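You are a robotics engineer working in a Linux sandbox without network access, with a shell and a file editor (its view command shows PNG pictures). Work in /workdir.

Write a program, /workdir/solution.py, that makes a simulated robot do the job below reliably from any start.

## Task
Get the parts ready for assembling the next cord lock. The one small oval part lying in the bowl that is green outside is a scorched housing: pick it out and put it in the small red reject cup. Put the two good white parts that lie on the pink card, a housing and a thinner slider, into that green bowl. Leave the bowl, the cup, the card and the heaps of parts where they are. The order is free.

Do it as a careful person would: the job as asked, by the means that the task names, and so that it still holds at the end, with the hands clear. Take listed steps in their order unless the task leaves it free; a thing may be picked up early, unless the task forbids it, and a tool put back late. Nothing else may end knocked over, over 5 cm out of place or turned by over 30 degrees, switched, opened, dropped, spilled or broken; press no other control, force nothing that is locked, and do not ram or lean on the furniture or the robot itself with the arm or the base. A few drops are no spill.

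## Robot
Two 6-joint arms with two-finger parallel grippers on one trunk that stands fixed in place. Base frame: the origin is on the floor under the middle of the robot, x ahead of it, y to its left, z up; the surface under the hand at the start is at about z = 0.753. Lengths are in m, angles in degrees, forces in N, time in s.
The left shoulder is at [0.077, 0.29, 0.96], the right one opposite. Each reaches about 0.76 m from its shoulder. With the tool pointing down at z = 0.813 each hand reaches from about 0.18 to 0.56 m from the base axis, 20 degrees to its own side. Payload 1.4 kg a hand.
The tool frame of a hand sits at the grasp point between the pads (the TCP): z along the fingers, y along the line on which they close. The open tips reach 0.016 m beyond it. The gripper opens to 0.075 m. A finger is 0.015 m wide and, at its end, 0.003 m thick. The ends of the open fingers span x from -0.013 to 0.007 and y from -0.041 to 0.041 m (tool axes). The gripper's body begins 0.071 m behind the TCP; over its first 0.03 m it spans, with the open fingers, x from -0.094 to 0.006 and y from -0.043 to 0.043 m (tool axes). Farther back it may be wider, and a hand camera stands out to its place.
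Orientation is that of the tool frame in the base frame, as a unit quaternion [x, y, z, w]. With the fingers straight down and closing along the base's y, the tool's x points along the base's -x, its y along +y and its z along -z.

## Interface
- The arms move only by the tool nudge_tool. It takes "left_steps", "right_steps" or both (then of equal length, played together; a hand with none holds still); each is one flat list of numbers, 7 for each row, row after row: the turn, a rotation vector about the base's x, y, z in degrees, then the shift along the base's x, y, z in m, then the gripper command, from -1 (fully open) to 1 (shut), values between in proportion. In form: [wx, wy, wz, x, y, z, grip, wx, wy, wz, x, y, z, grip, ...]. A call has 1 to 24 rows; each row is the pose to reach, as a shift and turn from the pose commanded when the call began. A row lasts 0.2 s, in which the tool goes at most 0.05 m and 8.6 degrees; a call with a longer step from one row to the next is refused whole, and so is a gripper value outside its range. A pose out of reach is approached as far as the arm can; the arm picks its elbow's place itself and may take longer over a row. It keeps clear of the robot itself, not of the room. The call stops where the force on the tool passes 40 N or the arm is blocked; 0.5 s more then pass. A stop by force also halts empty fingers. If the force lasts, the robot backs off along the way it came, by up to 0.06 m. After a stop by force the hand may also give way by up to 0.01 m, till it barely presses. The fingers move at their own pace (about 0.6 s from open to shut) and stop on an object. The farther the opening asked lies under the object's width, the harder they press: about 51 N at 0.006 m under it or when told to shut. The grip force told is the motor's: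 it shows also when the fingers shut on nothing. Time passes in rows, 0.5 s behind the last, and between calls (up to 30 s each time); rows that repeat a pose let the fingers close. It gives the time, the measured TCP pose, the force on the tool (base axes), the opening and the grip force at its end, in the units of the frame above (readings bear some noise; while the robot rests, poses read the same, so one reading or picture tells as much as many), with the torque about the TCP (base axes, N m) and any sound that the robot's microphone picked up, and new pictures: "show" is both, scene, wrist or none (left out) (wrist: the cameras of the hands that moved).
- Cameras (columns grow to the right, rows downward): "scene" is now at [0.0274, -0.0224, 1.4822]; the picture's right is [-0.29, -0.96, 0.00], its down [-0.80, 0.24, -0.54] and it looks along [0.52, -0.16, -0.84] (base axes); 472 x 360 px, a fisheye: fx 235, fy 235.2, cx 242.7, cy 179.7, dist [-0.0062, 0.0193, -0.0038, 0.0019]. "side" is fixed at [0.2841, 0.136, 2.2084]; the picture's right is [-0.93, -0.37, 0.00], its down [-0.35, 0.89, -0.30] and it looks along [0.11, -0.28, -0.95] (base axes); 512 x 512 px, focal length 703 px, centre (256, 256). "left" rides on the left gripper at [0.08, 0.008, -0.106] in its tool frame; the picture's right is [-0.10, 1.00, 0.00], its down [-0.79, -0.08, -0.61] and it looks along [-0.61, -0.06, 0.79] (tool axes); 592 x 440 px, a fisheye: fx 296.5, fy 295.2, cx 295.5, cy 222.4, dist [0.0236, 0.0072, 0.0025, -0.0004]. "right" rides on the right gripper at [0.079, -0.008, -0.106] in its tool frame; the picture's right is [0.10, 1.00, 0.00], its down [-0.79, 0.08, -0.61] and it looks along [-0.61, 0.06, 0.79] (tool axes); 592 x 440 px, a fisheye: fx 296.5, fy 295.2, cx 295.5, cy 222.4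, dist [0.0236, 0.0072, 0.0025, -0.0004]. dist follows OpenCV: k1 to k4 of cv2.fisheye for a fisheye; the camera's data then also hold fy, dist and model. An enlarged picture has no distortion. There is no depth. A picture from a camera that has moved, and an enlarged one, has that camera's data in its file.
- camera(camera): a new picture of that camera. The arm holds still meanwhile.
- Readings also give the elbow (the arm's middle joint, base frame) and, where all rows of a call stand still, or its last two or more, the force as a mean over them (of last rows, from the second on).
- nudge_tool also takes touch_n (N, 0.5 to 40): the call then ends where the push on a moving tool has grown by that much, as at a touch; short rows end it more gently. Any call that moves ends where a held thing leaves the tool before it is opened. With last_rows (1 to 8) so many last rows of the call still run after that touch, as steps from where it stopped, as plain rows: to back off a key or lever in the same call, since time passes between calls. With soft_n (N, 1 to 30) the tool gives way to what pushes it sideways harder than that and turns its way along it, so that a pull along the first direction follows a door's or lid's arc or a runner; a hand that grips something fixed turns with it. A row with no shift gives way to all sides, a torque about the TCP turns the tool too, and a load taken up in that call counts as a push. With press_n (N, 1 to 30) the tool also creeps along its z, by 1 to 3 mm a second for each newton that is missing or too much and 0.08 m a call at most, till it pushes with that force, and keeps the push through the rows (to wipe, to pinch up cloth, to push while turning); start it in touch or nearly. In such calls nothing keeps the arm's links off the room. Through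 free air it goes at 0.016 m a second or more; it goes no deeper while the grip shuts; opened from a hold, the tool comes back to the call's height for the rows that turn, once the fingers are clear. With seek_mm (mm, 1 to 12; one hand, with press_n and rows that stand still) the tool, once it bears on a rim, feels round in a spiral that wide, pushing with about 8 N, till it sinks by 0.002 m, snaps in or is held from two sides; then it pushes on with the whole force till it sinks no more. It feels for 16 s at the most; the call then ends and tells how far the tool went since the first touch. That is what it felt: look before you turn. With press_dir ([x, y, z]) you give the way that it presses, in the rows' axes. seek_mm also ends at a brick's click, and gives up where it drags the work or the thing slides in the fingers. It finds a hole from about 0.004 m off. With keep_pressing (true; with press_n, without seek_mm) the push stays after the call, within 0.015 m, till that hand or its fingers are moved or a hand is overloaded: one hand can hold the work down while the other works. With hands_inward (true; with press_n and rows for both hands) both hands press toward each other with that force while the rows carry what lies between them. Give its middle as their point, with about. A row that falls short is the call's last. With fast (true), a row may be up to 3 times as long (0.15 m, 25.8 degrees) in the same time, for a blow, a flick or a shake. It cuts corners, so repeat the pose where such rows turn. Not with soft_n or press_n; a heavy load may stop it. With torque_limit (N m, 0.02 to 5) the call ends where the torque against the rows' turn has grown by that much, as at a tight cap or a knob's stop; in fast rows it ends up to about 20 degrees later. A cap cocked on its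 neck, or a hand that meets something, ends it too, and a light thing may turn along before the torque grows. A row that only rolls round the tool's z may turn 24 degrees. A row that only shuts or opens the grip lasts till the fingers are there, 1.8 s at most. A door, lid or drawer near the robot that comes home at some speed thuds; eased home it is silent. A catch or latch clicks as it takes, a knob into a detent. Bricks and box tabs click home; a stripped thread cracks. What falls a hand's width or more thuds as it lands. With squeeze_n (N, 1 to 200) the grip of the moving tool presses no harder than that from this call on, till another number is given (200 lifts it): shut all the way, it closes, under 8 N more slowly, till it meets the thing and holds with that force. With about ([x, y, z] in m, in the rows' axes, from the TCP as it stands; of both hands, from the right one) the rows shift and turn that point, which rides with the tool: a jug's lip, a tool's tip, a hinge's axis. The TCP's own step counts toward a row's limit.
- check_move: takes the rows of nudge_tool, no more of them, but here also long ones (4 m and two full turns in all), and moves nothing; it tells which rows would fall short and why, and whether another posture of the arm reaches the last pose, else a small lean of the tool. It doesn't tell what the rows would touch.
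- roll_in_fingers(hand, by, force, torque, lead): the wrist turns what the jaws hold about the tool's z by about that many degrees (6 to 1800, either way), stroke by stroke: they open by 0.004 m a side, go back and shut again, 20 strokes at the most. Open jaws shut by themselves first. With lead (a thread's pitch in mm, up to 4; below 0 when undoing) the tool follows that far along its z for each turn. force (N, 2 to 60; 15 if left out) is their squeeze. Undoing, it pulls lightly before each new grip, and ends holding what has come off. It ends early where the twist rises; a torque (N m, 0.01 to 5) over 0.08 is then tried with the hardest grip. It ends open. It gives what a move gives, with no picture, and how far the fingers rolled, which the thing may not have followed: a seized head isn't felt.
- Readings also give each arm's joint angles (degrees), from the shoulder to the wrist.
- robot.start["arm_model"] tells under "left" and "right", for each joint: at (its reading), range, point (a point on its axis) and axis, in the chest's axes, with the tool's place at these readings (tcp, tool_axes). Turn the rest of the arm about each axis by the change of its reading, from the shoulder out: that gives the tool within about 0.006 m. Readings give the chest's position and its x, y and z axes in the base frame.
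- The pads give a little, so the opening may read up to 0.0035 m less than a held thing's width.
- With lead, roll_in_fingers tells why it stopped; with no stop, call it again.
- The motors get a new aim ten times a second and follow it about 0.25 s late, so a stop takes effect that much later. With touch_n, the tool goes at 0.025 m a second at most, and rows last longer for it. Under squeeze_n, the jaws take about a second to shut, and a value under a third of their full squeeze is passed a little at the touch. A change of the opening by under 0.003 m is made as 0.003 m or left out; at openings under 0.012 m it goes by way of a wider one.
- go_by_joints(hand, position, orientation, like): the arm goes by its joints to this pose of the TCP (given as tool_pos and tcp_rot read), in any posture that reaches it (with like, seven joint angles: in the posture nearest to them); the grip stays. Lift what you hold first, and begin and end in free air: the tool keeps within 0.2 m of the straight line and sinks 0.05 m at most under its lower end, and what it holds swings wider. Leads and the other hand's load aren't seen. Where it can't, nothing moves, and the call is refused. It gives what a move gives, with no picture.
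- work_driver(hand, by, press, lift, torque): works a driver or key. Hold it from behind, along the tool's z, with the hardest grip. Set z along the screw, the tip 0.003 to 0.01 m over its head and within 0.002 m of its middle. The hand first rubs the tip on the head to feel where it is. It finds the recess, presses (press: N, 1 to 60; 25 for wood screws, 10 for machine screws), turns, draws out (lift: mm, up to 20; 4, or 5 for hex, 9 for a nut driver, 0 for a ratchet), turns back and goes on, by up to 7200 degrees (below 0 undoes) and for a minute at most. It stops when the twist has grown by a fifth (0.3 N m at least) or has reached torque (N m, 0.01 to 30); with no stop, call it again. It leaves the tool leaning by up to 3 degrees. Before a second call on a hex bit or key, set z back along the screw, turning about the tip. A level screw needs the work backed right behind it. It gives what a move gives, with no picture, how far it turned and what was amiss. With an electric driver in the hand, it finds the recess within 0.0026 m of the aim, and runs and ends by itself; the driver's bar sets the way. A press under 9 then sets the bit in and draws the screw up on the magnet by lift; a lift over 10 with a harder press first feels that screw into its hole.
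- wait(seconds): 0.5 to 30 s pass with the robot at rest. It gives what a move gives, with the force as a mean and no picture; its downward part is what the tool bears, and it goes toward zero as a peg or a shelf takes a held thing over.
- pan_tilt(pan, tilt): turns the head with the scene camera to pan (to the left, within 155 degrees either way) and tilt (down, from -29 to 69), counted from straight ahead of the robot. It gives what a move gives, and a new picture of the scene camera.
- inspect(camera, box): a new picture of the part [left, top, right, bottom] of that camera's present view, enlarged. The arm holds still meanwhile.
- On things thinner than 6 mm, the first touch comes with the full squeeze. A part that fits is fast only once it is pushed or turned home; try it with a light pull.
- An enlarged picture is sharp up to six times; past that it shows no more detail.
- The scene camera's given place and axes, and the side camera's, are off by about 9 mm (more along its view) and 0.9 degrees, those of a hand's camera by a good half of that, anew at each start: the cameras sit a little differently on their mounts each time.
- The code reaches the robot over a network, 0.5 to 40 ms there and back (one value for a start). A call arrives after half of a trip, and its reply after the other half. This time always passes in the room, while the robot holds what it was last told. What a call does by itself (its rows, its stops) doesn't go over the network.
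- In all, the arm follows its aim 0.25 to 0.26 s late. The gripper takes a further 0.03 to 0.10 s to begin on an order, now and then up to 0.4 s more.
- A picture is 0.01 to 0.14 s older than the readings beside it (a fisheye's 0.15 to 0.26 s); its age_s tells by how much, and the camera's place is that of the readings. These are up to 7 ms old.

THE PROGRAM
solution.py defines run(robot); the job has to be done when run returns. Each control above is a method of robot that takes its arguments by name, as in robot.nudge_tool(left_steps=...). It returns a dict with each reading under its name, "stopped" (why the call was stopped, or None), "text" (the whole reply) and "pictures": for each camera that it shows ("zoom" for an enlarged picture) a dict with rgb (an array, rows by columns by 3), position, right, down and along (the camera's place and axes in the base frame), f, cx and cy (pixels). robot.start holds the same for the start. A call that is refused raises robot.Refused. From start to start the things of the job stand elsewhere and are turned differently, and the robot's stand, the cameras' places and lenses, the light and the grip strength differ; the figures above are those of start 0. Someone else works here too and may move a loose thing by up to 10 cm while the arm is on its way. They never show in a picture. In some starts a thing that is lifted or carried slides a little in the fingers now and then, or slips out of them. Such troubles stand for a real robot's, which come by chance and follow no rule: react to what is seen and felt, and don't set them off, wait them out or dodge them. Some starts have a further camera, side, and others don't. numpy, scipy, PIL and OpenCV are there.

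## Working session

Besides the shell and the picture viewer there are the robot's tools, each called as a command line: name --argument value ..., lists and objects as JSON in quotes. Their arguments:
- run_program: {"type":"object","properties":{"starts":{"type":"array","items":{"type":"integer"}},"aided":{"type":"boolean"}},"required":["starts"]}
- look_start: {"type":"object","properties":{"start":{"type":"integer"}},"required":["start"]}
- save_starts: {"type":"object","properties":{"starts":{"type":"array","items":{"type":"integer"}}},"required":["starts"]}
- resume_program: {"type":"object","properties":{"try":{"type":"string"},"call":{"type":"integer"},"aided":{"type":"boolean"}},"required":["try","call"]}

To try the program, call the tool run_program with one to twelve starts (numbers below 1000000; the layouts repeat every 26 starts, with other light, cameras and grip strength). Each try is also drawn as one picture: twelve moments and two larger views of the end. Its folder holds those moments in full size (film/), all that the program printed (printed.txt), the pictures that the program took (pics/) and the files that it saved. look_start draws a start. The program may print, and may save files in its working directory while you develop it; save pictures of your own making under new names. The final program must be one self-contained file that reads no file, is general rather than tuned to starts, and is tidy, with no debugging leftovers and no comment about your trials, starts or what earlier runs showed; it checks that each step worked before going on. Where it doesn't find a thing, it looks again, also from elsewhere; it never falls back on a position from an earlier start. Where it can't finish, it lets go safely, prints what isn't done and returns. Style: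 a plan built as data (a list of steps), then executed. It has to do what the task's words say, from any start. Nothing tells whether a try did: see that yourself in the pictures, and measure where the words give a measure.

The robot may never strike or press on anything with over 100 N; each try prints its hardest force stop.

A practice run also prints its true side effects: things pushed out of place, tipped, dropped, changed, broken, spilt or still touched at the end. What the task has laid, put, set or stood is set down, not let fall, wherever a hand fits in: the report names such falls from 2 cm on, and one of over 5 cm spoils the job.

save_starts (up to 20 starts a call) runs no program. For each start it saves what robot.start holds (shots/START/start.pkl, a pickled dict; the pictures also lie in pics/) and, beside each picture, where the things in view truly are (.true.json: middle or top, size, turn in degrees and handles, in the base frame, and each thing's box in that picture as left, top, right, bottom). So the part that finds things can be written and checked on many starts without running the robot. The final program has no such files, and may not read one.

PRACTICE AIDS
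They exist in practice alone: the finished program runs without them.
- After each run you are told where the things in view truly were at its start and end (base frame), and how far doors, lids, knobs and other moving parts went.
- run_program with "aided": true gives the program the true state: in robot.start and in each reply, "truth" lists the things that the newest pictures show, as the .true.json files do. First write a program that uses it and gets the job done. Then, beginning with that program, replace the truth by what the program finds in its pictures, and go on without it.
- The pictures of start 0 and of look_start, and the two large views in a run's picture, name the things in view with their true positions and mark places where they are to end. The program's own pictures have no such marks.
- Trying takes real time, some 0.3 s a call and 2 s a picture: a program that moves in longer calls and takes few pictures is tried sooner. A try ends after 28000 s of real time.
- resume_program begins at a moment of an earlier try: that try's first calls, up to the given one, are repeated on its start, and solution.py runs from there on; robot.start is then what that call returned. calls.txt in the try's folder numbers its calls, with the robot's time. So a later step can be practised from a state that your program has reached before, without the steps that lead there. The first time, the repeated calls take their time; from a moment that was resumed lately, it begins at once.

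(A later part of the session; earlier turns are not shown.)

```bash
cd /workdir; mkdir -p src; cat > src/a_head.py <<'E'
"""Get the parts ready for the next cord lock.

The scorched housing goes from the green bowl into the red cup; the good housing and the
slider go from the pink card into the bowl.  The arms' readings are off by millimetres and
degrees, so every picture of a hand camera is levelled on the rims and the card's edges, and
the parts are measured in it against the fingertips.  Lengths are in m, angles in radians.
"""
import copy
from dataclasses import dataclass, replace

import cv2
import numpy as np
from scipy.ndimage import map_coordinates
from scipy.optimize import least_squares
from scipy.spatial.transform import Rotation

DEG = np.pi / 180
UP = np.array([0.0, 0.0, 1.0])
TABLE = 0.75


# ---------------------------------------------------------------- the things of the job

@dataclass(frozen=True)
class Vessel:
    """A round vessel, white inside.  Heights count from the table."""
    name: str
    radius: float          # of the white inside, at the rim
    height: float
    floor: float
    floor_radius: float
    wall: tuple            # middle line of the wall as (radius, height) points
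    hue: tuple             # direction of the outside's colour in (red, blue) tone


@dataclass(frozen=True)
class Card:
    name: str
    length: float
    width: float
    height: float


@dataclass(frozen=True)
class Part:
    """A flat oval part with two cord holes."""
    name: str
    length: float
    width: float
    height: float
    scorched: bool = False


BOWL = Vessel("green bowl", 0.0614, 0.050, 0.008, 0.026,
              ((0.028, 0.006), (0.046, 0.022), (0.061, 0.048)), (-0.7, -0.7))
CUP = Vessel("red cup", 0.0381, 0.0365, 0.007, 0.031,
             ((0.035, 0.002), (0.037, 0.034)), (1.0, 0.0))
CARD = Card("pink card", 0.1267, 0.076, 0.001)
SCORCHED = Part("scorched housing", 0.026, 0.017, 0.0062, scorched=True)
HOUSING = Part("good housing", 0.026, 0.017, 0.0062)
SLIDER = Part("slider", 0.023, 0.014, 0.004)
VESSELS = (BOWL, CUP)
LANDMARKS = (BOWL, CUP, CARD)
HOLE_RADIUS, HOLE_OFFSET = 0.0022, 0.0056


@dataclass(frozen=True)
class Spot:
    """Where a part lies: its middle, the direction of its length and what it lies on."""
    part: Part
    xy: np.ndarray
    yaw: float
    level: float
    vessel: Vessel = None
    score: float = 0.0


# ---------------------------------------------------------------- geometry

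def turn(vector):
    return Rotation.from_rotvec(vector).as_matrix()


def turn_vector(matrix):
    return Rotation.from_matrix(matrix).as_rotvec()


def heading(angle):
    return np.stack([np.cos(angle), np.sin(angle)], axis=-1)


def spin(points, angle):
    """Plane points turned about the origin."""
    c, s = np.cos(angle), np.sin(angle)
    return np.asarray(points) @ np.array([[c, s], [-s, c]])


def at_level(xy, z):
    xy = np.asarray(xy, float)
    return np.concatenate([xy, np.full(xy.shape[:-1] + (1,), z)], axis=-1)


def distance(a, b):
    return float(np.linalg.norm(np.asarray(a)[:2] - np.asarray(b)[:2]))


def unit(vectors):
    return vectors / (np.linalg.norm(vectors, axis=-1, keepdims=True) + 1e-12)


def oval(part, count=48, inset=0.0):
    """Outline of a part, its length along x."""
    ring = heading(np.linspace(0, 2 * np.pi, count, endpoint=False))
    return np.sign(ring) * np.abs(ring) ** 0.75 * (np.array([part.length, part.width]) / 2 - inset)


def outline(thing, place):
    """Points on a vessel's rim or the card's edge at place (x, y, yaw), with inward normals."""
    if isinstance(thing, Vessel):
        inward = -heading(np.linspace(0, 2 * np.pi, int(thing.radius * 1300), endpoint=False))
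        points = -inward * thing.radius
    else:
        half = np.array([thing.length, thing.width]) / 2
        points, inward = [], []
        for normal in np.array([(1, 0), (-1, 0), (0, 1), (0, -1)]):
            edge = half * np.abs(normal[::-1])
            for share in np.linspace(-0.94, 0.94, int(edge.max() * 500)):
                points.append(-normal * half + share * edge)
                inward.append(normal)
        points, inward = spin(points, place[2]), spin(inward, place[2])
    return at_level(points + place[:2], TABLE + thing.height), at_level(inward, 0.0)


# ---------------------------------------------------------------- the gripper's shape (tool frame)

HEEL = np.array([0.006, 0.0, 0.016])        # corner of the fingertip on the camera's side
FINGER = np.array([(0.016, -0.005, 0.003), (-0.016, -0.032, 0.008),
                   (-0.040, -0.054, 0.020), (-0.060, -0.090, 0.030)])   # z, far x, thickness
APEX = np.array([0.0055, 0.0012, 0.0155])   # what the hand camera sees as a finger's point


def finger_points(opening, side, depths):
    """Points on the two faces of one finger at the given tool z."""
    far, thick = (np.interp(-depths, -FINGER[:, 0], FINGER[:, i]) for i in (1, 2))
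    return np.array([(x, side * (opening / 2 + y), z)
                     for z, far_x, t in zip(depths, far, thick)
                     for x in np.linspace(far_x, HEEL[0], 6) for y in (0.0, t)])


def box_points(low, high, count=5):
    axes = [np.linspace(a, b, count) for a, b in zip(low, high)]
    return np.stack(np.meshgrid(*axes), axis=-1).reshape(-1, 3)


BODY = box_points((-0.094, -0.050, -0.105), (0.006, 0.050, -0.062))
CAMERA_POD = box_points((0.060, -0.026, -0.130), (0.104, 0.026, -0.094), 4)


def hand_points(opening):
    depths = np.arange(FINGER[0, 0], FINGER[-1, 0], -0.004)
    return np.vstack([finger_points(opening, side, depths) for side in (-1, 1)] + [BODY, CAMERA_POD])


E
cat > src/b_vision.py <<'E'
# ---------------------------------------------------------------- pictures

class View:
    """A picture with its camera's place and lens."""

    def __init__(self, picture):
        self.rgb = cv2.GaussianBlur(np.asarray(picture["rgb"], np.float32)[..., :3], (0, 0), 0.6)
        self.position = np.array(picture["position"], float)
        axes = np.array([picture["right"], picture["down"], picture["along"]], float)
        self.axes = Rotation.from_matrix(axes.T).as_matrix()
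        self.focal = np.array([picture["f"], picture.get("fy", picture["f"])], float)
        self.centre = np.array([picture["cx"], picture["cy"]], float)
        self.dist = np.array(picture["dist"]) if picture.get("model") == "fisheye" else None
        self.pivot = self.position
        self.clear = (cv2.blur(self.rgb.max(axis=2), (5, 5)) > 8).astype(np.uint8)
        self.clear = cv2.erode(self.clear, np.ones((5, 5), np.uint8), borderValue=0)
        self.cloth = np.zeros(3)

    def project(self, points):
        local = (np.asarray(points) - self.position) @ self.axes
        flat, depth = local[..., :2], local[..., 2:]
        if self.dist is None:
            return flat / np.maximum(depth, 1e-3) * self.focal + self.centre
        angle = np.arctan2(np.linalg.norm(flat, axis=-1, keepdims=True), depth)
        bent = angle * (1 + np.polyval([*self.dist[::-1], 0], np.minimum(angle, 1.6) ** 2))
        return unit(flat) * bent * self.focal + self.centre

    def corrected(self, error):
        """The view after a tilt (about x and y, round its pivot) and a rise."""
        view, tilt = copy.copy(self), turn([error[0], error[1], 0.0])
        view.pivot = self.pivot + error[2] * UP
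        view.position = view.pivot + tilt @ (self.position - self.pivot)
        view.axes = tilt @ self.axes
        return view

    def hide(self, points, margin):
        """Mark what the convex body of these points covers."""
        hull = cv2.convexHull(np.clip(self.project(points), -3000, 3000).astype(np.int32))
        cv2.fillPoly(self.clear, [hull], 0)
        cv2.polylines(self.clear, [hull], True, 0, 2 * margin)

    def sees(self, pixels):
        return map_coordinates(self.clear, [pixels[..., 1], pixels[..., 0]], order=0) > 0

    def tones(self, rgb):
        """Redness, blueness and brightness as logarithms, counted from the table cloth's."""
        red, green, blue = np.moveaxis(np.log(rgb + 4.0), -1, 0)
        return np.stack([red - green, blue - green, green], axis=-1) - self.cloth

    def tones_at(self, pixels):
        where = [pixels[..., 1], pixels[..., 0]]
        return self.tones(np.stack([map_coordinates(self.rgb[..., i], where, order=1, mode="nearest")
                                    for i in range(3)], axis=-1))

    def balance(self, around):
        """Take the cloth's colour from the purple, darker part of the table round a point."""
        self.cloth = np.zeros(3)
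        top = TopView(self, around, 0.2, TABLE, 0.005)
        tones = top.tones[top.valid]
        if len(tones) > 50:
            tones = tones[tones[:, 2] <= np.percentile(tones[:, 2], 70)]
            self.cloth = np.median(tones[tones[:, 1] >= np.percentile(tones[:, 1], 40)], axis=0)
        return self


class TopView:
    """A square of one level as seen from above; columns go along x, rows along y."""

    def __init__(self, view, middle, half, level, step):
        offsets = np.arange(-half, half + step / 2, step)
        self.step = step
        self.grid = np.stack(np.meshgrid(offsets, offsets), axis=-1) + np.asarray(middle)[:2]
        pixels = np.clip(view.project(at_level(self.grid, level)), -9999, 9999).astype(np.float32)
        self.valid = view.sees(pixels)
        rgb = view.rgb
        if self.valid.any():
            stride = np.median(np.minimum(*(np.linalg.norm(np.gradient(pixels, axis=i), axis=-1)
                                            for i in (0, 1)))[self.valid])
            if stride > 1.5:
                rgb = cv2.GaussianBlur(rgb, (0, 0), 0.35 * float(stride))
        rgb = cv2.remap(rgb, pixels, None, cv2.INTER_LINEAR, borderMode=cv2.BORDER_REPLICATE)
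        self.tones = view.tones(rgb).astype(np.float32)

    def slopes(self, image, blur):
        """Gradient of an image of this square, per millimetre."""
        smooth = cv2.GaussianBlur(image, (0, 0), max(blur / self.step, 0.5))
        along_y, along_x = np.gradient(smooth, self.step * 1000)
        return np.stack([along_x, along_y], axis=-1) * self.valid[..., None]

    def gather(self, field, offsets, weights):
        """For every cell, the weighted sum of the field's channels at offsets from it."""
        reach = int(np.abs(offsets).max() / self.step) + 2
        cells = offsets / self.step + reach
        corner = np.floor(cells).astype(int)
        kernel = np.zeros((2 * reach + 1, 2 * reach + 1, field.shape[2]), np.float32)
        for shift in ((0, 0), (0, 1), (1, 0), (1, 1)):
            share = np.prod(1 - np.abs(cells - corner - shift), axis=1, keepdims=True)
            np.add.at(kernel, (corner[:, 1] + shift[1], corner[:, 0] + shift[0]), share * weights)
        return sum(cv2.filter2D(np.ascontiguousarray(field[..., i], np.float32), -1,
                                np.ascontiguousarray(kernel[..., i]), borderType=cv2.BORDER_CONSTANT)
                   for i in range(field.shape[2]))

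    def peaks(self, score, least, apart, most):
        """Cells (row, column) of the highest separate peaks."""
        score, found = score.copy(), []
        while len(found) < most and score.max() > least:
            found.append(np.unravel_index(score.argmax(), score.shape))
            score[np.linalg.norm(self.grid - self.grid[found[-1]], axis=-1) < apart] = -1
        return found


def whiteness(tones):
    """Brightness of the dimmer of red and green: low for the cloth and for both outsides."""
    return tones[..., 2] + np.minimum(tones[..., 0] + 0.1, 0)


def pinkness(tones):
    red, blue, bright = np.moveaxis(tones, -1, 0)
    return (red > 0.15) & (red < 0.62) & (np.abs(blue) < 0.22) & (bright > 0.3)


# ---------------------------------------------------------------- finding the bowl, cup and card

def vessel_guesses(view, vessel, around, reach):
    """Places where a bright ring of the vessel's size shows at the height of its rim."""
    top = TopView(view, around, reach + vessel.radius, TABLE + vessel.height, 0.002)
    slopes = top.slopes(whiteness(top.tones), 0.002)
    field = slopes / (np.linalg.norm(slopes, axis=-1, keepdims=True) + 0.03)
    ring = heading(np.linspace(0, 2 * np.pi, 120, endpoint=False))
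    score = np.max([top.gather(field, ring * vessel.radius * scale, -ring / len(ring))
                    for scale in (0.86, 0.93, 1.0, 1.07, 1.14)], axis=0)
    return [np.append(top.grid[cell], 0.0) for cell in top.peaks(score, 0.2, vessel.radius / 2, 5)]


def card_guesses(view, around, reach):
    """Places of the card that fit the largest pink patches."""
    top = TopView(view, around, reach + CARD.length / 2, TABLE + CARD.height, 0.0015)
    pink = (pinkness(top.tones) & top.valid).astype(np.uint8)
    pink = cv2.morphologyEx(pink, cv2.MORPH_OPEN, np.ones((3, 3), np.uint8))
    count, labels = cv2.connectedComponents(cv2.dilate(pink, np.ones((15, 15), np.uint8)))
    patches = sorted((top.grid[(labels == i) & (pink > 0)] for i in range(1, count)), key=len)
    guesses = []
    for patch in patches[:-3:-1]:
        if len(patch) * top.step ** 2 < 0.15 * CARD.length * CARD.width:
            continue
        middle, size, angle = cv2.minAreaRect((patch * 1000).astype(np.float32))
        size, yaw = np.array(size) / 1000, angle * DEG
        options = [(yaw, size), (yaw + np.pi / 2, size[::-1])]
        for yaw, size in sorted(options, key=lambda option: -option[1][0]):
            slack = (np.array([CARD.length, CARD.width]) - size) / 2
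            if slack.min() < -0.016:
                continue
            shifts = [(-s, s) if s > 0.008 else (0.0,) for s in slack]
            guesses += [np.append(np.array(middle) / 1000 + spin((a, b), yaw), yaw)
                        for a in shifts[0] for b in shifts[1]]
    return guesses


def trace_edges(view, thing, place, span):
    """Seek the thing's edge up to span (m) to both sides of its outline.

    Gives which points are in view, which have an edge, its pixels and the inward direction."""
    points, inward = outline(thing, place)
    pixels = view.project(points)
    along = unit(view.project(points + 0.001 * np.cross(UP, inward)) - pixels)
    across = along[:, ::-1] * [1, -1]
    scale = np.sum((view.project(points + 0.001 * inward) - pixels) * across, axis=1)
    across *= np.sign(scale)[:, None]
    width = np.clip(np.abs(scale) * span * 1000, 2.5, 30)
    steps = np.arange(-np.ceil(width.max()) - 2, np.ceil(width.max()) + 2.25, 0.5)
    probes = pixels[:, None] + steps[:, None] * across[:, None]
    tones = view.tones_at(probes)
    value = np.exp(tones[..., 0] + tones[..., 2] if thing is CARD else whiteness(tones))
    rise = (value[:, 4:] - value[:, :-4]) * (np.abs(steps[2:-2]) <= width[:, None])
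    rise *= view.sees(probes)[:, 2:-2]
    if thing is CARD:
        rise *= np.roll(pinkness(tones), -4, axis=1)[:, 2:-2]
    rows, best = np.arange(len(rise)), np.clip(rise.argmax(axis=1), 1, rise.shape[1] - 2)
    before, peak, after = (rise[rows, best + i] for i in (-1, 0, 1))
    offset = steps[2:-2][best] + np.clip((after - before) / (4 * (2 * peak - before - after) + 1e-6), -0.5, 0.5)
    seen = view.sees(pixels)
    return seen, seen & (peak > 0.22), pixels + offset[:, None] * across, across


def fit_landmarks(view, places, doubt, spans, error=(0.0, 0.0, 0.0)):
    """Fit the things' places, and the view's tilt and height, to the edges in the picture.

    doubt tells how far tilt and height may be off.  Gives the view's error, the places and,
    for each thing, the shares of its outline that lie on an edge and that are in view."""
    things = list(places)
    start = np.concatenate([error] + [places[thing] for thing in things])
    scale = np.concatenate([doubt] + [(0.1, 0.1, 1.0)] * len(things))
    anchor = np.concatenate([np.zeros(3), start[3:]])

    def misses(values):
        moved = view.corrected(values[:3])
        return [np.sum((moved.project(outline(thing, place)[0][found]) - pixels[found]) * across[found], axis=1)
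                for thing, place, (_, found, pixels, across) in zip(things, values[3:].reshape(-1, 3), edges)]

    def residuals(values):
        soft = max(0.5, span * 300)
        robust = [np.sign(m) * np.sqrt(np.log1p((m / soft) ** 2)) * soft / 1.2 for m in misses(values)]
        return np.concatenate(robust + [(values - anchor) / scale])

    values = start
    for span in spans:
        moved = view.corrected(values[:3])
        edges = [trace_edges(moved, thing, place, span)
                 for thing, place in zip(things, values[3:].reshape(-1, 3))]
        values = least_squares(residuals, values, x_scale=scale, max_nfev=8, ftol=1e-3).x
    shares = {thing: (np.sum(np.abs(miss) < 1.2) / len(seen), seen.mean())
              for thing, miss, (seen, *_) in zip(things, misses(values), edges)}
    return values[:3], dict(zip(things, values[3:].reshape(-1, 3))), shares


def outside_colour(view, vessel, place):
    """How strongly the vessel's own colour shows on and just under its rim."""
    points, inward = outline(vessel, place)
    probes = np.stack([view.project(points - inward * out - UP * down)
                       for out, down in ((0.0005, 0), (0.0012, 0.002), (0.001, 0.005), (0, 0.009))], axis=1)
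    strength = (view.tones_at(probes)[..., :2] @ np.array(vessel.hue)) * view.sees(probes)
    return np.percentile(strength.max(axis=1), 85)


def find_landmark(view, thing, around, reach, doubt, last=None):
    """The thing's place and the view's error that goes with it, or None."""

    def attempt(guess, spans):
        error, places, shares = fit_landmarks(view, {thing: guess}, doubt, spans)
        on_edge, in_view = shares[thing]
        if on_edge < 0.33 or on_edge < 0.55 * in_view or np.abs(error / doubt).max() > 4:
            return None
        if thing is not CARD and outside_colour(view.corrected(error), thing, places[thing]) < 0.45:
            return None
        return places[thing], error, on_edge / in_view

    best = None if last is None else attempt(last, (0.008, 0.004, 0.002))
    if best and best[2] > 0.7:
        return best[:2]
    guesses = card_guesses(view, around, reach) if thing is CARD else vessel_guesses(view, thing, around, reach)
    for guess in guesses:
        found = attempt(guess, (0.012, 0.007, 0.004, 0.002))
        if found and (best is None or found[2] > best[2]):
            best = found
        if best and best[2] > 0.7:
            break
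    return best and best[:2]


def find_landmarks(view, known, around, doubt):
    """The view's error and the places of those landmarks that it shows."""
    found = {}
    for thing in LANDMARKS:
        last = known.get(thing)
        middle, reach = (around, 0.32) if last is None else (last[:2], 0.14)
        result = find_landmark(view, thing, middle, reach, doubt, last)
        if result:
            found[thing] = result
    if not found:
        return np.zeros(3), {}
    error = np.mean([error for _, error in found.values()], axis=0)
    moved, places = view.corrected(error), {}
    for thing, (place, own_error) in found.items():
        own, middle = view.corrected(own_error), at_level(place[:2], TABLE + thing.height)
        ray = moved.axes @ own.axes.T @ (middle - own.position)
        places[thing] = np.append((moved.position + ray * (middle[2] - moved.position[2]) / ray[2])[:2], place[2])
    error, places, _ = fit_landmarks(view, places, doubt, (0.005, 0.003, 0.002), error)
    return error, places


E
cat > dev/t_land.py <<'E'
import sys,pickle,time; sys.path.insert(0,'dev')
exec(open('src/a_head.py').read()+open('src/b_vision.py').read())
import pose as PO
np.set_printoptions(precision=1,suppress=True,linewidth=200)
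def handview(r,h,margin=10):
    v=View(r['pictures'][h]); p=np.array(r[h+'_tool_pos']); R=Rotation.from_quat(r[h+'_tcp_rot']).as_matrix(); v.pivot=p
    for s in(-1,1):
        for zz in (FINGER[:2,0],FINGER[1:,0]): v.hide(finger_points(r[h+'_opening'],s,zz)@R.T+p,margin)
    v.hide(BODY@R.T+p,margin)
    return v
if __name__=='__main__':
  for s in sys.argv[1:]:
    d='runs/005_start'+s; L=pickle.load(open(d+'/log.pkl','rb')); T=L[0][2]['truth']
    f=lambda n:np.array([t for t in T if t['name']==n][0]['centre'])
    tr={BOWL:f('weighing bowl')[:2],CUP:f('reject cup')[:2],CARD:f('weighing bowl')[:2]+[0.099,-0.1505]}
    for i,h,r,x,O,n in pickle.load(open(d+'/poses.pkl','rb')):
        t=time.time(); v=handview(r,h); v.balance(v.pivot)
        doubt=np.array([3*DEG,3*DEG,0.01])
        known={k:np.append(tr[k]+np.random.normal(0,0.02,2),1.0) for k in tr}
        e,P=find_landmarks(v,known,v.pivot,doubt); t=time.time()-t
        Q=turn(x[3:]); ref=turn_vector(turn([0,0,-x[5]])@Q)
        txt=''
        for k in P:
            loc=(at_level(tr[k],0)-at_level(v.pivot[:2],0)-at_level(x[:2],0))[:2]; ex=spin(loc,-x[5])+v.pivot[:2]
            e1=find_landmark(v,k,P[k][:2],0.1,doubt,P[k])
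            txt+=f' {k.name[-4:]} {(P[k][:2]-ex)*1000}'+(f'{np.r_[(e1[1]-e)[:2]/DEG,(e1[1]-e)[2]*1000]}' if e1 else '-')
        print(i,h[0],n,'%.1fs'%t,np.r_[(e[:2]-ref[:2])/DEG,(e[2]-x[2])*1000],txt)
E
python3 dev/t_land.py 4
```

```text
0 l 99 0.4s [0.3 0.1 1.9]  bowl [-1.   2.5][-0.5  3.1  0.5] card [-1.9  6.7][-0.4  0.3 -6.8]
0 r 160 0.4s [-0.4  0.1  1.7]  bowl [-0.5 -1.4][-0.2  0.1  1.8]  cup [-0.1 -1. ][ 1.5 -2.1 -6.3] card [-0.1 -1. ][ 0.6 -0.4 -4.2]
5 r 93 0.5s [-0.6 -0.1  1.6]  bowl [-0.3 -0.6][-0.6 -0.3  2.3] card [ 0.6 -1. ][-0.  -0.2 -0.3]
6 r 59 0.6s [1.5 1.  1.8]  bowl [0.3 6.9][-0.4 -0.3  2.2] card [-1.7  4.3][ 0.8  0.1 -0.2]
7 r 87 0.4s [-0.3 -0.1  1.4]  bowl [ 0.4 -0.2][ 0.7 -0.3 -3.7] card [ 0.9 -0.8][0.2 0.  0.1]
8 r 110 0.3s [-0.6  0.1  1.5]  bowl [-0.8 -0.5][-0.8 -0.3  3.7]  cup [-1.2  0.2][-0.2  0.  -0.2] card [ 0.  -0.7][ 0.4 -0.2 -0.4]
9 r 124 0.3s [-0.4  0.3  0.3]  bowl [-1.1 -0.8][ 1.1 -0.4 -4.2]  cup [-1.5  0.1][-0.1  0.2 -0.7] card [-0.8 -0.3][ 0.2 -0.3 -0.1]
10 r 72 0.5s [-0.9 -0.1  1.3]  bowl [-0.1 -0.6][0.6 0.9 0.5] card [ 0.7 -1.1][0.4 0.1 0. ]
11 r 68 0.6s [0.1 0.2 1.1]  bowl [0.5 1.8][-0.3 -1.2 -1.3] card [0.4 0.6][ 0.4 -0.1 -0.1]
13 r 116 0.4s [-0.3 -0.  -0. ]  bowl [-0.  -0.6][-0.2 -0.1  0.2] card [ 0.4 -0.7][ 0.1 -0.   0.2]
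14 r 83 0.4s [-0.   0.1 -0.3]  bowl [-0.1 -0.4][-0. -0.  0.]
15 r 128 0.4s [-0.2  0.1  0.1]  bowl [-0.  -0.4][-0.2 -0.4 -0. ]  cup [-0.8 -1.3][1.1 0.5 5.9] card [ 0.1 -0.1][0.  0.1 0.2]
16 r 111 0.5s [-0.2 -0.   0. ]  bowl [-0.  -0.4][-0.3 -0.1  0.3] card [ 0.5 -0.5][ 0.1 -0.1 -0.1]
18 r 88 0.8s [-0.3 -0.1  0. ]   cup [ 0.2 -0.2][ 0.5 -2.7 -1.7] card [ 0.3 -0.1][ 0.4 -0.2 -1.3]
19 r 136 0.7s [-0.3  0.3  1.8]  bowl [0.2 0.3][-0.1 -0.1  0.1]  cup [ 0.5 -0.5][ 3.  -2.8 -4.4] card [ 0.4 -0.2][ 2.8 -0.5 -4.2]
20 r 111 0.4s [-0.5  0.1  1.5]   cup [-0.   0.2][-0.5 -1.6  0.6] card [ 0.4 -0.1][ 0.3 -0.2 -1.2]
23 l 65 0.5s [ 0.3 -0.   0.3]  card [0.1 0.9][ 0.  -0.   0.1]
24 l 55 0.4s [0.2 0.  1. ]  card [0.7 0.6][-0.  0.  0.]
25 l 88 0.4s [0.  0.1 0.3]   cup [-0.7 -0.5][ 0.  0. -0.] card [-0.4  0.4][0.5 0.6 0.6]
26 l 76 0.4s [0.1 0.2 0.4]   cup [-0.4 -0.7][1.8 0.6 3.3] card [-0.1  0. ][-0.  -0.1 -0.2]
27 l 88 0.4s [-0.  -0.  -0.1]   cup [-0.2  0.5][1.8 1.1 3. ] card [-0.2  0.2][ 0.1 -0.7 -1.5]
29 l 128 0.9s [0.5 0.8 0.5]  bowl [-1.2  0.6][ 0.1 -0.8 -0.7]  cup [-1.5  1.4][1.4 1.2 3.7]
30 l 103 0.4s [ 0.8 -0.7 -0.1]  bowl [1.2 1.4][0.1 0.3 0.2] card [1.5 5. ][-0.8  0.9 -4.7]
31 l 158 0.4s [-0.1  0.5  0.2]  bowl [-1.  -0.2][ 0.1 -0.8 -0.8]  cup [-0.8 -0.6][1.  0.5 3.6] card [-1.9  1.1][-0.1 -0.1 -1.2]
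32 l 114 0.8s [-0.2 -0.3 -0.3]  bowl [ 0.5 -0.6][-0.1 -0.5 -0.5]  cup [0.4 0.2][0.1 1.6 0.8]
34 l 127 0.4s [0.5 0.7 2.8]   cup [-0.1 -0.4][1.4 0.  0.8] card [-1.1  1.1][-0.6 -0.3 -1.7]
35 l 138 0.5s [-0.1  0.5  1.4]  bowl [ 0.  -0.1][-0.2 -0.2  0.2]  cup [ 0.3 -0.3][ 1.7 -1.1 -1.7] card [-1.2  0.1][ 3.1  0.2 -0.7]
36 l 95 0.4s [0.4 0.3 1.5]   cup [-0.5 -0.2][0.3 0.5 0.3] card [-0.2  1.3][ 0.2 -0.8 -4. ]
```

```bash
cd /workdir && ls -la . src dev runs && cat src/a_head.py
```

```text
.:
total 40
drwxr-xr-x  8 agent agent 4096 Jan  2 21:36 .
drwxr-xr-x 22 root  root  4096 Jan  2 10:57 ..
drwxr-xr-x  2 agent agent 4096 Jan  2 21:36 dev
drwxr-xr-x  2 agent agent 4096 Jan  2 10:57 pics
drwxr-xr-x 12 agent agent 4096 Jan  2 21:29 runs
drwxr-xr-x 42 agent agent 4096 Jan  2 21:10 shots
-rw-r--r--  1 agent agent 5233 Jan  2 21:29 solution.py
drwxr-xr-x  2 agent agent 4096 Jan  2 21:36 src
drwxr-xr-x  3 agent agent 4096 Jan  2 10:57 start0

dev:
total 7532
drwxr-xr-x 2 agent agent    4096 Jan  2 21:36 .
drwxr-xr-x 8 agent agent    4096 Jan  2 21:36 ..
-rw-r--r-- 1 agent agent     200 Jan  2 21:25 G.npy
-rw-r--r-- 1 agent agent    1824 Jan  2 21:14 cam.py
-rw-r--r-- 1 agent agent     718 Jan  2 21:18 cols.py
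-rw-r--r-- 1 agent agent    1267 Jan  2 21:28 cstat.py
-rw-r--r-- 1 agent agent    1616 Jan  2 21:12 e1.py
-rw-r--r-- 1 agent agent     707 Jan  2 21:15 e2.py
-rw-r--r-- 1 agent agent    1515 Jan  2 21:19 e3.py
-rw-r--r-- 1 agent agent    1827 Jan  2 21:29 e4.py
-rw-r--r-- 1 agent agent     992 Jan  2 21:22 geo.py
-rw-r--r-- 1 agent agent     723 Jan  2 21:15 jerr.py
-rw-r--r-- 1 agent agent     953 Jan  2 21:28 jstat.py
-rw-r--r-- 1 agent agent    2558 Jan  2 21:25 kfit.py
-rw-r--r-- 1 agent agent    2482 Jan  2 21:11 kin.py
-rw-r--r-- 1 agent agent    1605 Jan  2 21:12 lib0.py
-rw-r--r-- 1 agent agent 2209190 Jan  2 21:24 m1.png
-rw-r--r-- 1 agent agent 2732899 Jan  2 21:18 m2.png
-rw-r--r-- 1 agent agent 2659638 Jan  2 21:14 m3.png
-rwxr-xr-x 1 agent agent      98 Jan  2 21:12 mk.sh
-rw-r--r-- 1 agent agent     813 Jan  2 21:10 mont.py
-rw-r--r-- 1 agent agent    1608 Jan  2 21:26 o1.txt
-rw-r--r-- 1 agent agent    1608 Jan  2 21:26 o2.txt
-rw-r--r-- 1 agent agent    1124 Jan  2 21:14 ov.py
-rw-r--r-- 1 agent agent    4209 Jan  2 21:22 pose.py
-rw-r--r-- 1 agent agent     661 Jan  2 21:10 summ.py
-rw-r--r-- 1 agent agent    1600 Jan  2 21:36 t_land.py

runs:
total 48
drwxr-xr-x 12 agent agent 4096 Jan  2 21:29 .
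drwxr-xr-x  8 agent agent 4096 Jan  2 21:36 ..
drwxr-xr-x  4 agent agent 4096 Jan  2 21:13 003_start0
drwxr-xr-x  4 agent agent 4096 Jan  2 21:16 004_start0
drwxr-xr-x  4 agent agent 4096 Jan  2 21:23 005_start0
drwxr-xr-x  4 agent agent 4096 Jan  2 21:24 005_start10
drwxr-xr-x  4 agent agent 4096 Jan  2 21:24 005_start13
drwxr-xr-x  4 agent agent 4096 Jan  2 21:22 005_start4
drwxr-xr-x  4 agent agent 4096 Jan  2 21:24 005_start5
drwxr-xr-x  4 agent agent 4096 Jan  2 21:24 005_start9
drwxr-xr-x  4 agent agent 4096 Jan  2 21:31 006_start0
drwxr-xr-x  4 agent agent 4096 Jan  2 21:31 006_start2

src:
total 32
drwxr-xr-x 2 agent agent  4096 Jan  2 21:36 .
drwxr-xr-x 8 agent agent  4096 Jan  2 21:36 ..
-rw-r--r-- 1 agent agent  5534 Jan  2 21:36 a_head.py
-rw-r--r-- 1 agent agent 13839 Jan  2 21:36 b_vision.py
"""Get the parts ready for the next cord lock.

The scorched housing goes from the green bowl into the red cup; the good housing and the
slider go from the pink card into the bowl.  The arms' readings are off by millimetres and
degrees, so every picture of a hand camera is levelled on the rims and the card's edges, and
the parts are measured in it against the fingertips.  Lengths are in m, angles in radians.
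"""
import copy
from dataclasses import dataclass, replace

import cv2
import numpy as np
from scipy.ndimage import map_coordinates
from scipy.optimize import least_squares
from scipy.spatial.transform import Rotation

DEG = np.pi / 180
UP = np.array([0.0, 0.0, 1.0])
TABLE = 0.75


# ---------------------------------------------------------------- the things of the job

@dataclass(frozen=True)
class Vessel:
    """A round vessel, white inside.  Heights count from the table."""
    name: str
    radius: float          # of the white inside, at the rim
    height: float
    floor: float
    floor_radius: float
    wall: tuple            # middle line of the wall as (radius, height) points
    hue: tuple             # direction of the outside's colour in (red, blue) tone


@dataclass(frozen=True)
class Card:
    name: str
    length: float
    width: float
    height: float


@dataclass(frozen=True)
class Part:
    """A flat oval part with two cord holes."""
    name: str
    length: float
    width: float
    height: float
    scorched: bool = False


BOWL = Vessel("green bowl", 0.0614, 0.050, 0.008, 0.026,
              ((0.028, 0.006), (0.046, 0.022), (0.061, 0.048)), (-0.7, -0.7))
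CUP = Vessel("red cup", 0.0381, 0.0365, 0.007, 0.031,
             ((0.035, 0.002), (0.037, 0.034)), (1.0, 0.0))
CARD = Card("pink card", 0.1267, 0.076, 0.001)
SCORCHED = Part("scorched housing", 0.026, 0.017, 0.0062, scorched=True)
HOUSING = Part("good housing", 0.026, 0.017, 0.0062)
SLIDER = Part("slider", 0.023, 0.014, 0.004)
VESSELS = (BOWL, CUP)
LANDMARKS = (BOWL, CUP, CARD)
HOLE_RADIUS, HOLE_OFFSET = 0.0022, 0.0056


@dataclass(frozen=True)
class Spot:
    """Where a part lies: its middle, the direction of its length and what it lies on."""
    part: Part
    xy: np.ndarray
    yaw: float
    level: float
    vessel: Vessel = None
    score: float = 0.0


# ---------------------------------------------------------------- geometry

def turn(vector):
    return Rotation.from_rotvec(vector).as_matrix()


def turn_vector(matrix):
    return Rotation.from_matrix(matrix).as_rotvec()


def heading(angle):
    return np.stack([np.cos(angle), np.sin(angle)], axis=-1)


def spin(points, angle):
    """Plane points turned about the origin."""
    c, s = np.cos(angle), np.sin(angle)
    return np.asarray(points) @ np.array([[c, s], [-s, c]])


def at_level(xy, z):
    xy = np.asarray(xy, float)
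    return np.concatenate([xy, np.full(xy.shape[:-1] + (1,), z)], axis=-1)


def distance(a, b):
    return float(np.linalg.norm(np.asarray(a)[:2] - np.asarray(b)[:2]))


def unit(vectors):
    return vectors / (np.linalg.norm(vectors, axis=-1, keepdims=True) + 1e-12)


def oval(part, count=48, inset=0.0):
    """Outline of a part, its length along x."""
    ring = heading(np.linspace(0, 2 * np.pi, count, endpoint=False))
    return np.sign(ring) * np.abs(ring) ** 0.75 * (np.array([part.length, part.width]) / 2 - inset)


def outline(thing, place):
    """Points on a vessel's rim or the card's edge at place (x, y, yaw), with inward normals."""
    if isinstance(thing, Vessel):
        inward = -heading(np.linspace(0, 2 * np.pi, int(thing.radius * 1300), endpoint=False))
        points = -inward * thing.radius
    else:
        half = np.array([thing.length, thing.width]) / 2
        points, inward = [], []
        for normal in np.array([(1, 0), (-1, 0), (0, 1), (0, -1)]):
            edge = half * np.abs(normal[::-1])
            for share in np.linspace(-0.94, 0.94, int(edge.max() * 500)):
                points.append(-normal * half + share * edge)
                inward.append(normal)
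        points, inward = spin(points, place[2]), spin(inward, place[2])
    return at_level(points + place[:2], TABLE + thing.height), at_level(inward, 0.0)


# ---------------------------------------------------------------- the gripper's shape (tool frame)

HEEL = np.array([0.006, 0.0, 0.016])        # corner of the fingertip on the camera's side
FINGER = np.array([(0.016, -0.005, 0.003), (-0.016, -0.032, 0.008),
                   (-0.040, -0.054, 0.020), (-0.060, -0.090, 0.030)])   # z, far x, thickness
APEX = np.array([0.0055, 0.0012, 0.0155])   # what the hand camera sees as a finger's point


def finger_points(opening, side, depths):
    """Points on the two faces of one finger at the given tool z."""
    far, thick = (np.interp(-depths, -FINGER[:, 0], FINGER[:, i]) for i in (1, 2))
    return np.array([(x, side * (opening / 2 + y), z)
                     for z, far_x, t in zip(depths, far, thick)
                     for x in np.linspace(far_x, HEEL[0], 6) for y in (0.0, t)])


def box_points(low, high, count=5):
    axes = [np.linspace(a, b, count) for a, b in zip(low, high)]
    return np.stack(np.meshgrid(*axes), axis=-1).reshape(-1, 3)


BODY = box_points((-0.094, -0.050, -0.105), (0.006, 0.050, -0.062))
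CAMERA_POD = box_points((0.060, -0.026, -0.130), (0.104, 0.026, -0.094), 4)


def hand_points(opening):
    depths = np.arange(FINGER[0, 0], FINGER[-1, 0], -0.004)
    return np.vstack([finger_points(opening, side, depths) for side in (-1, 1)] + [BODY, CAMERA_POD])
```

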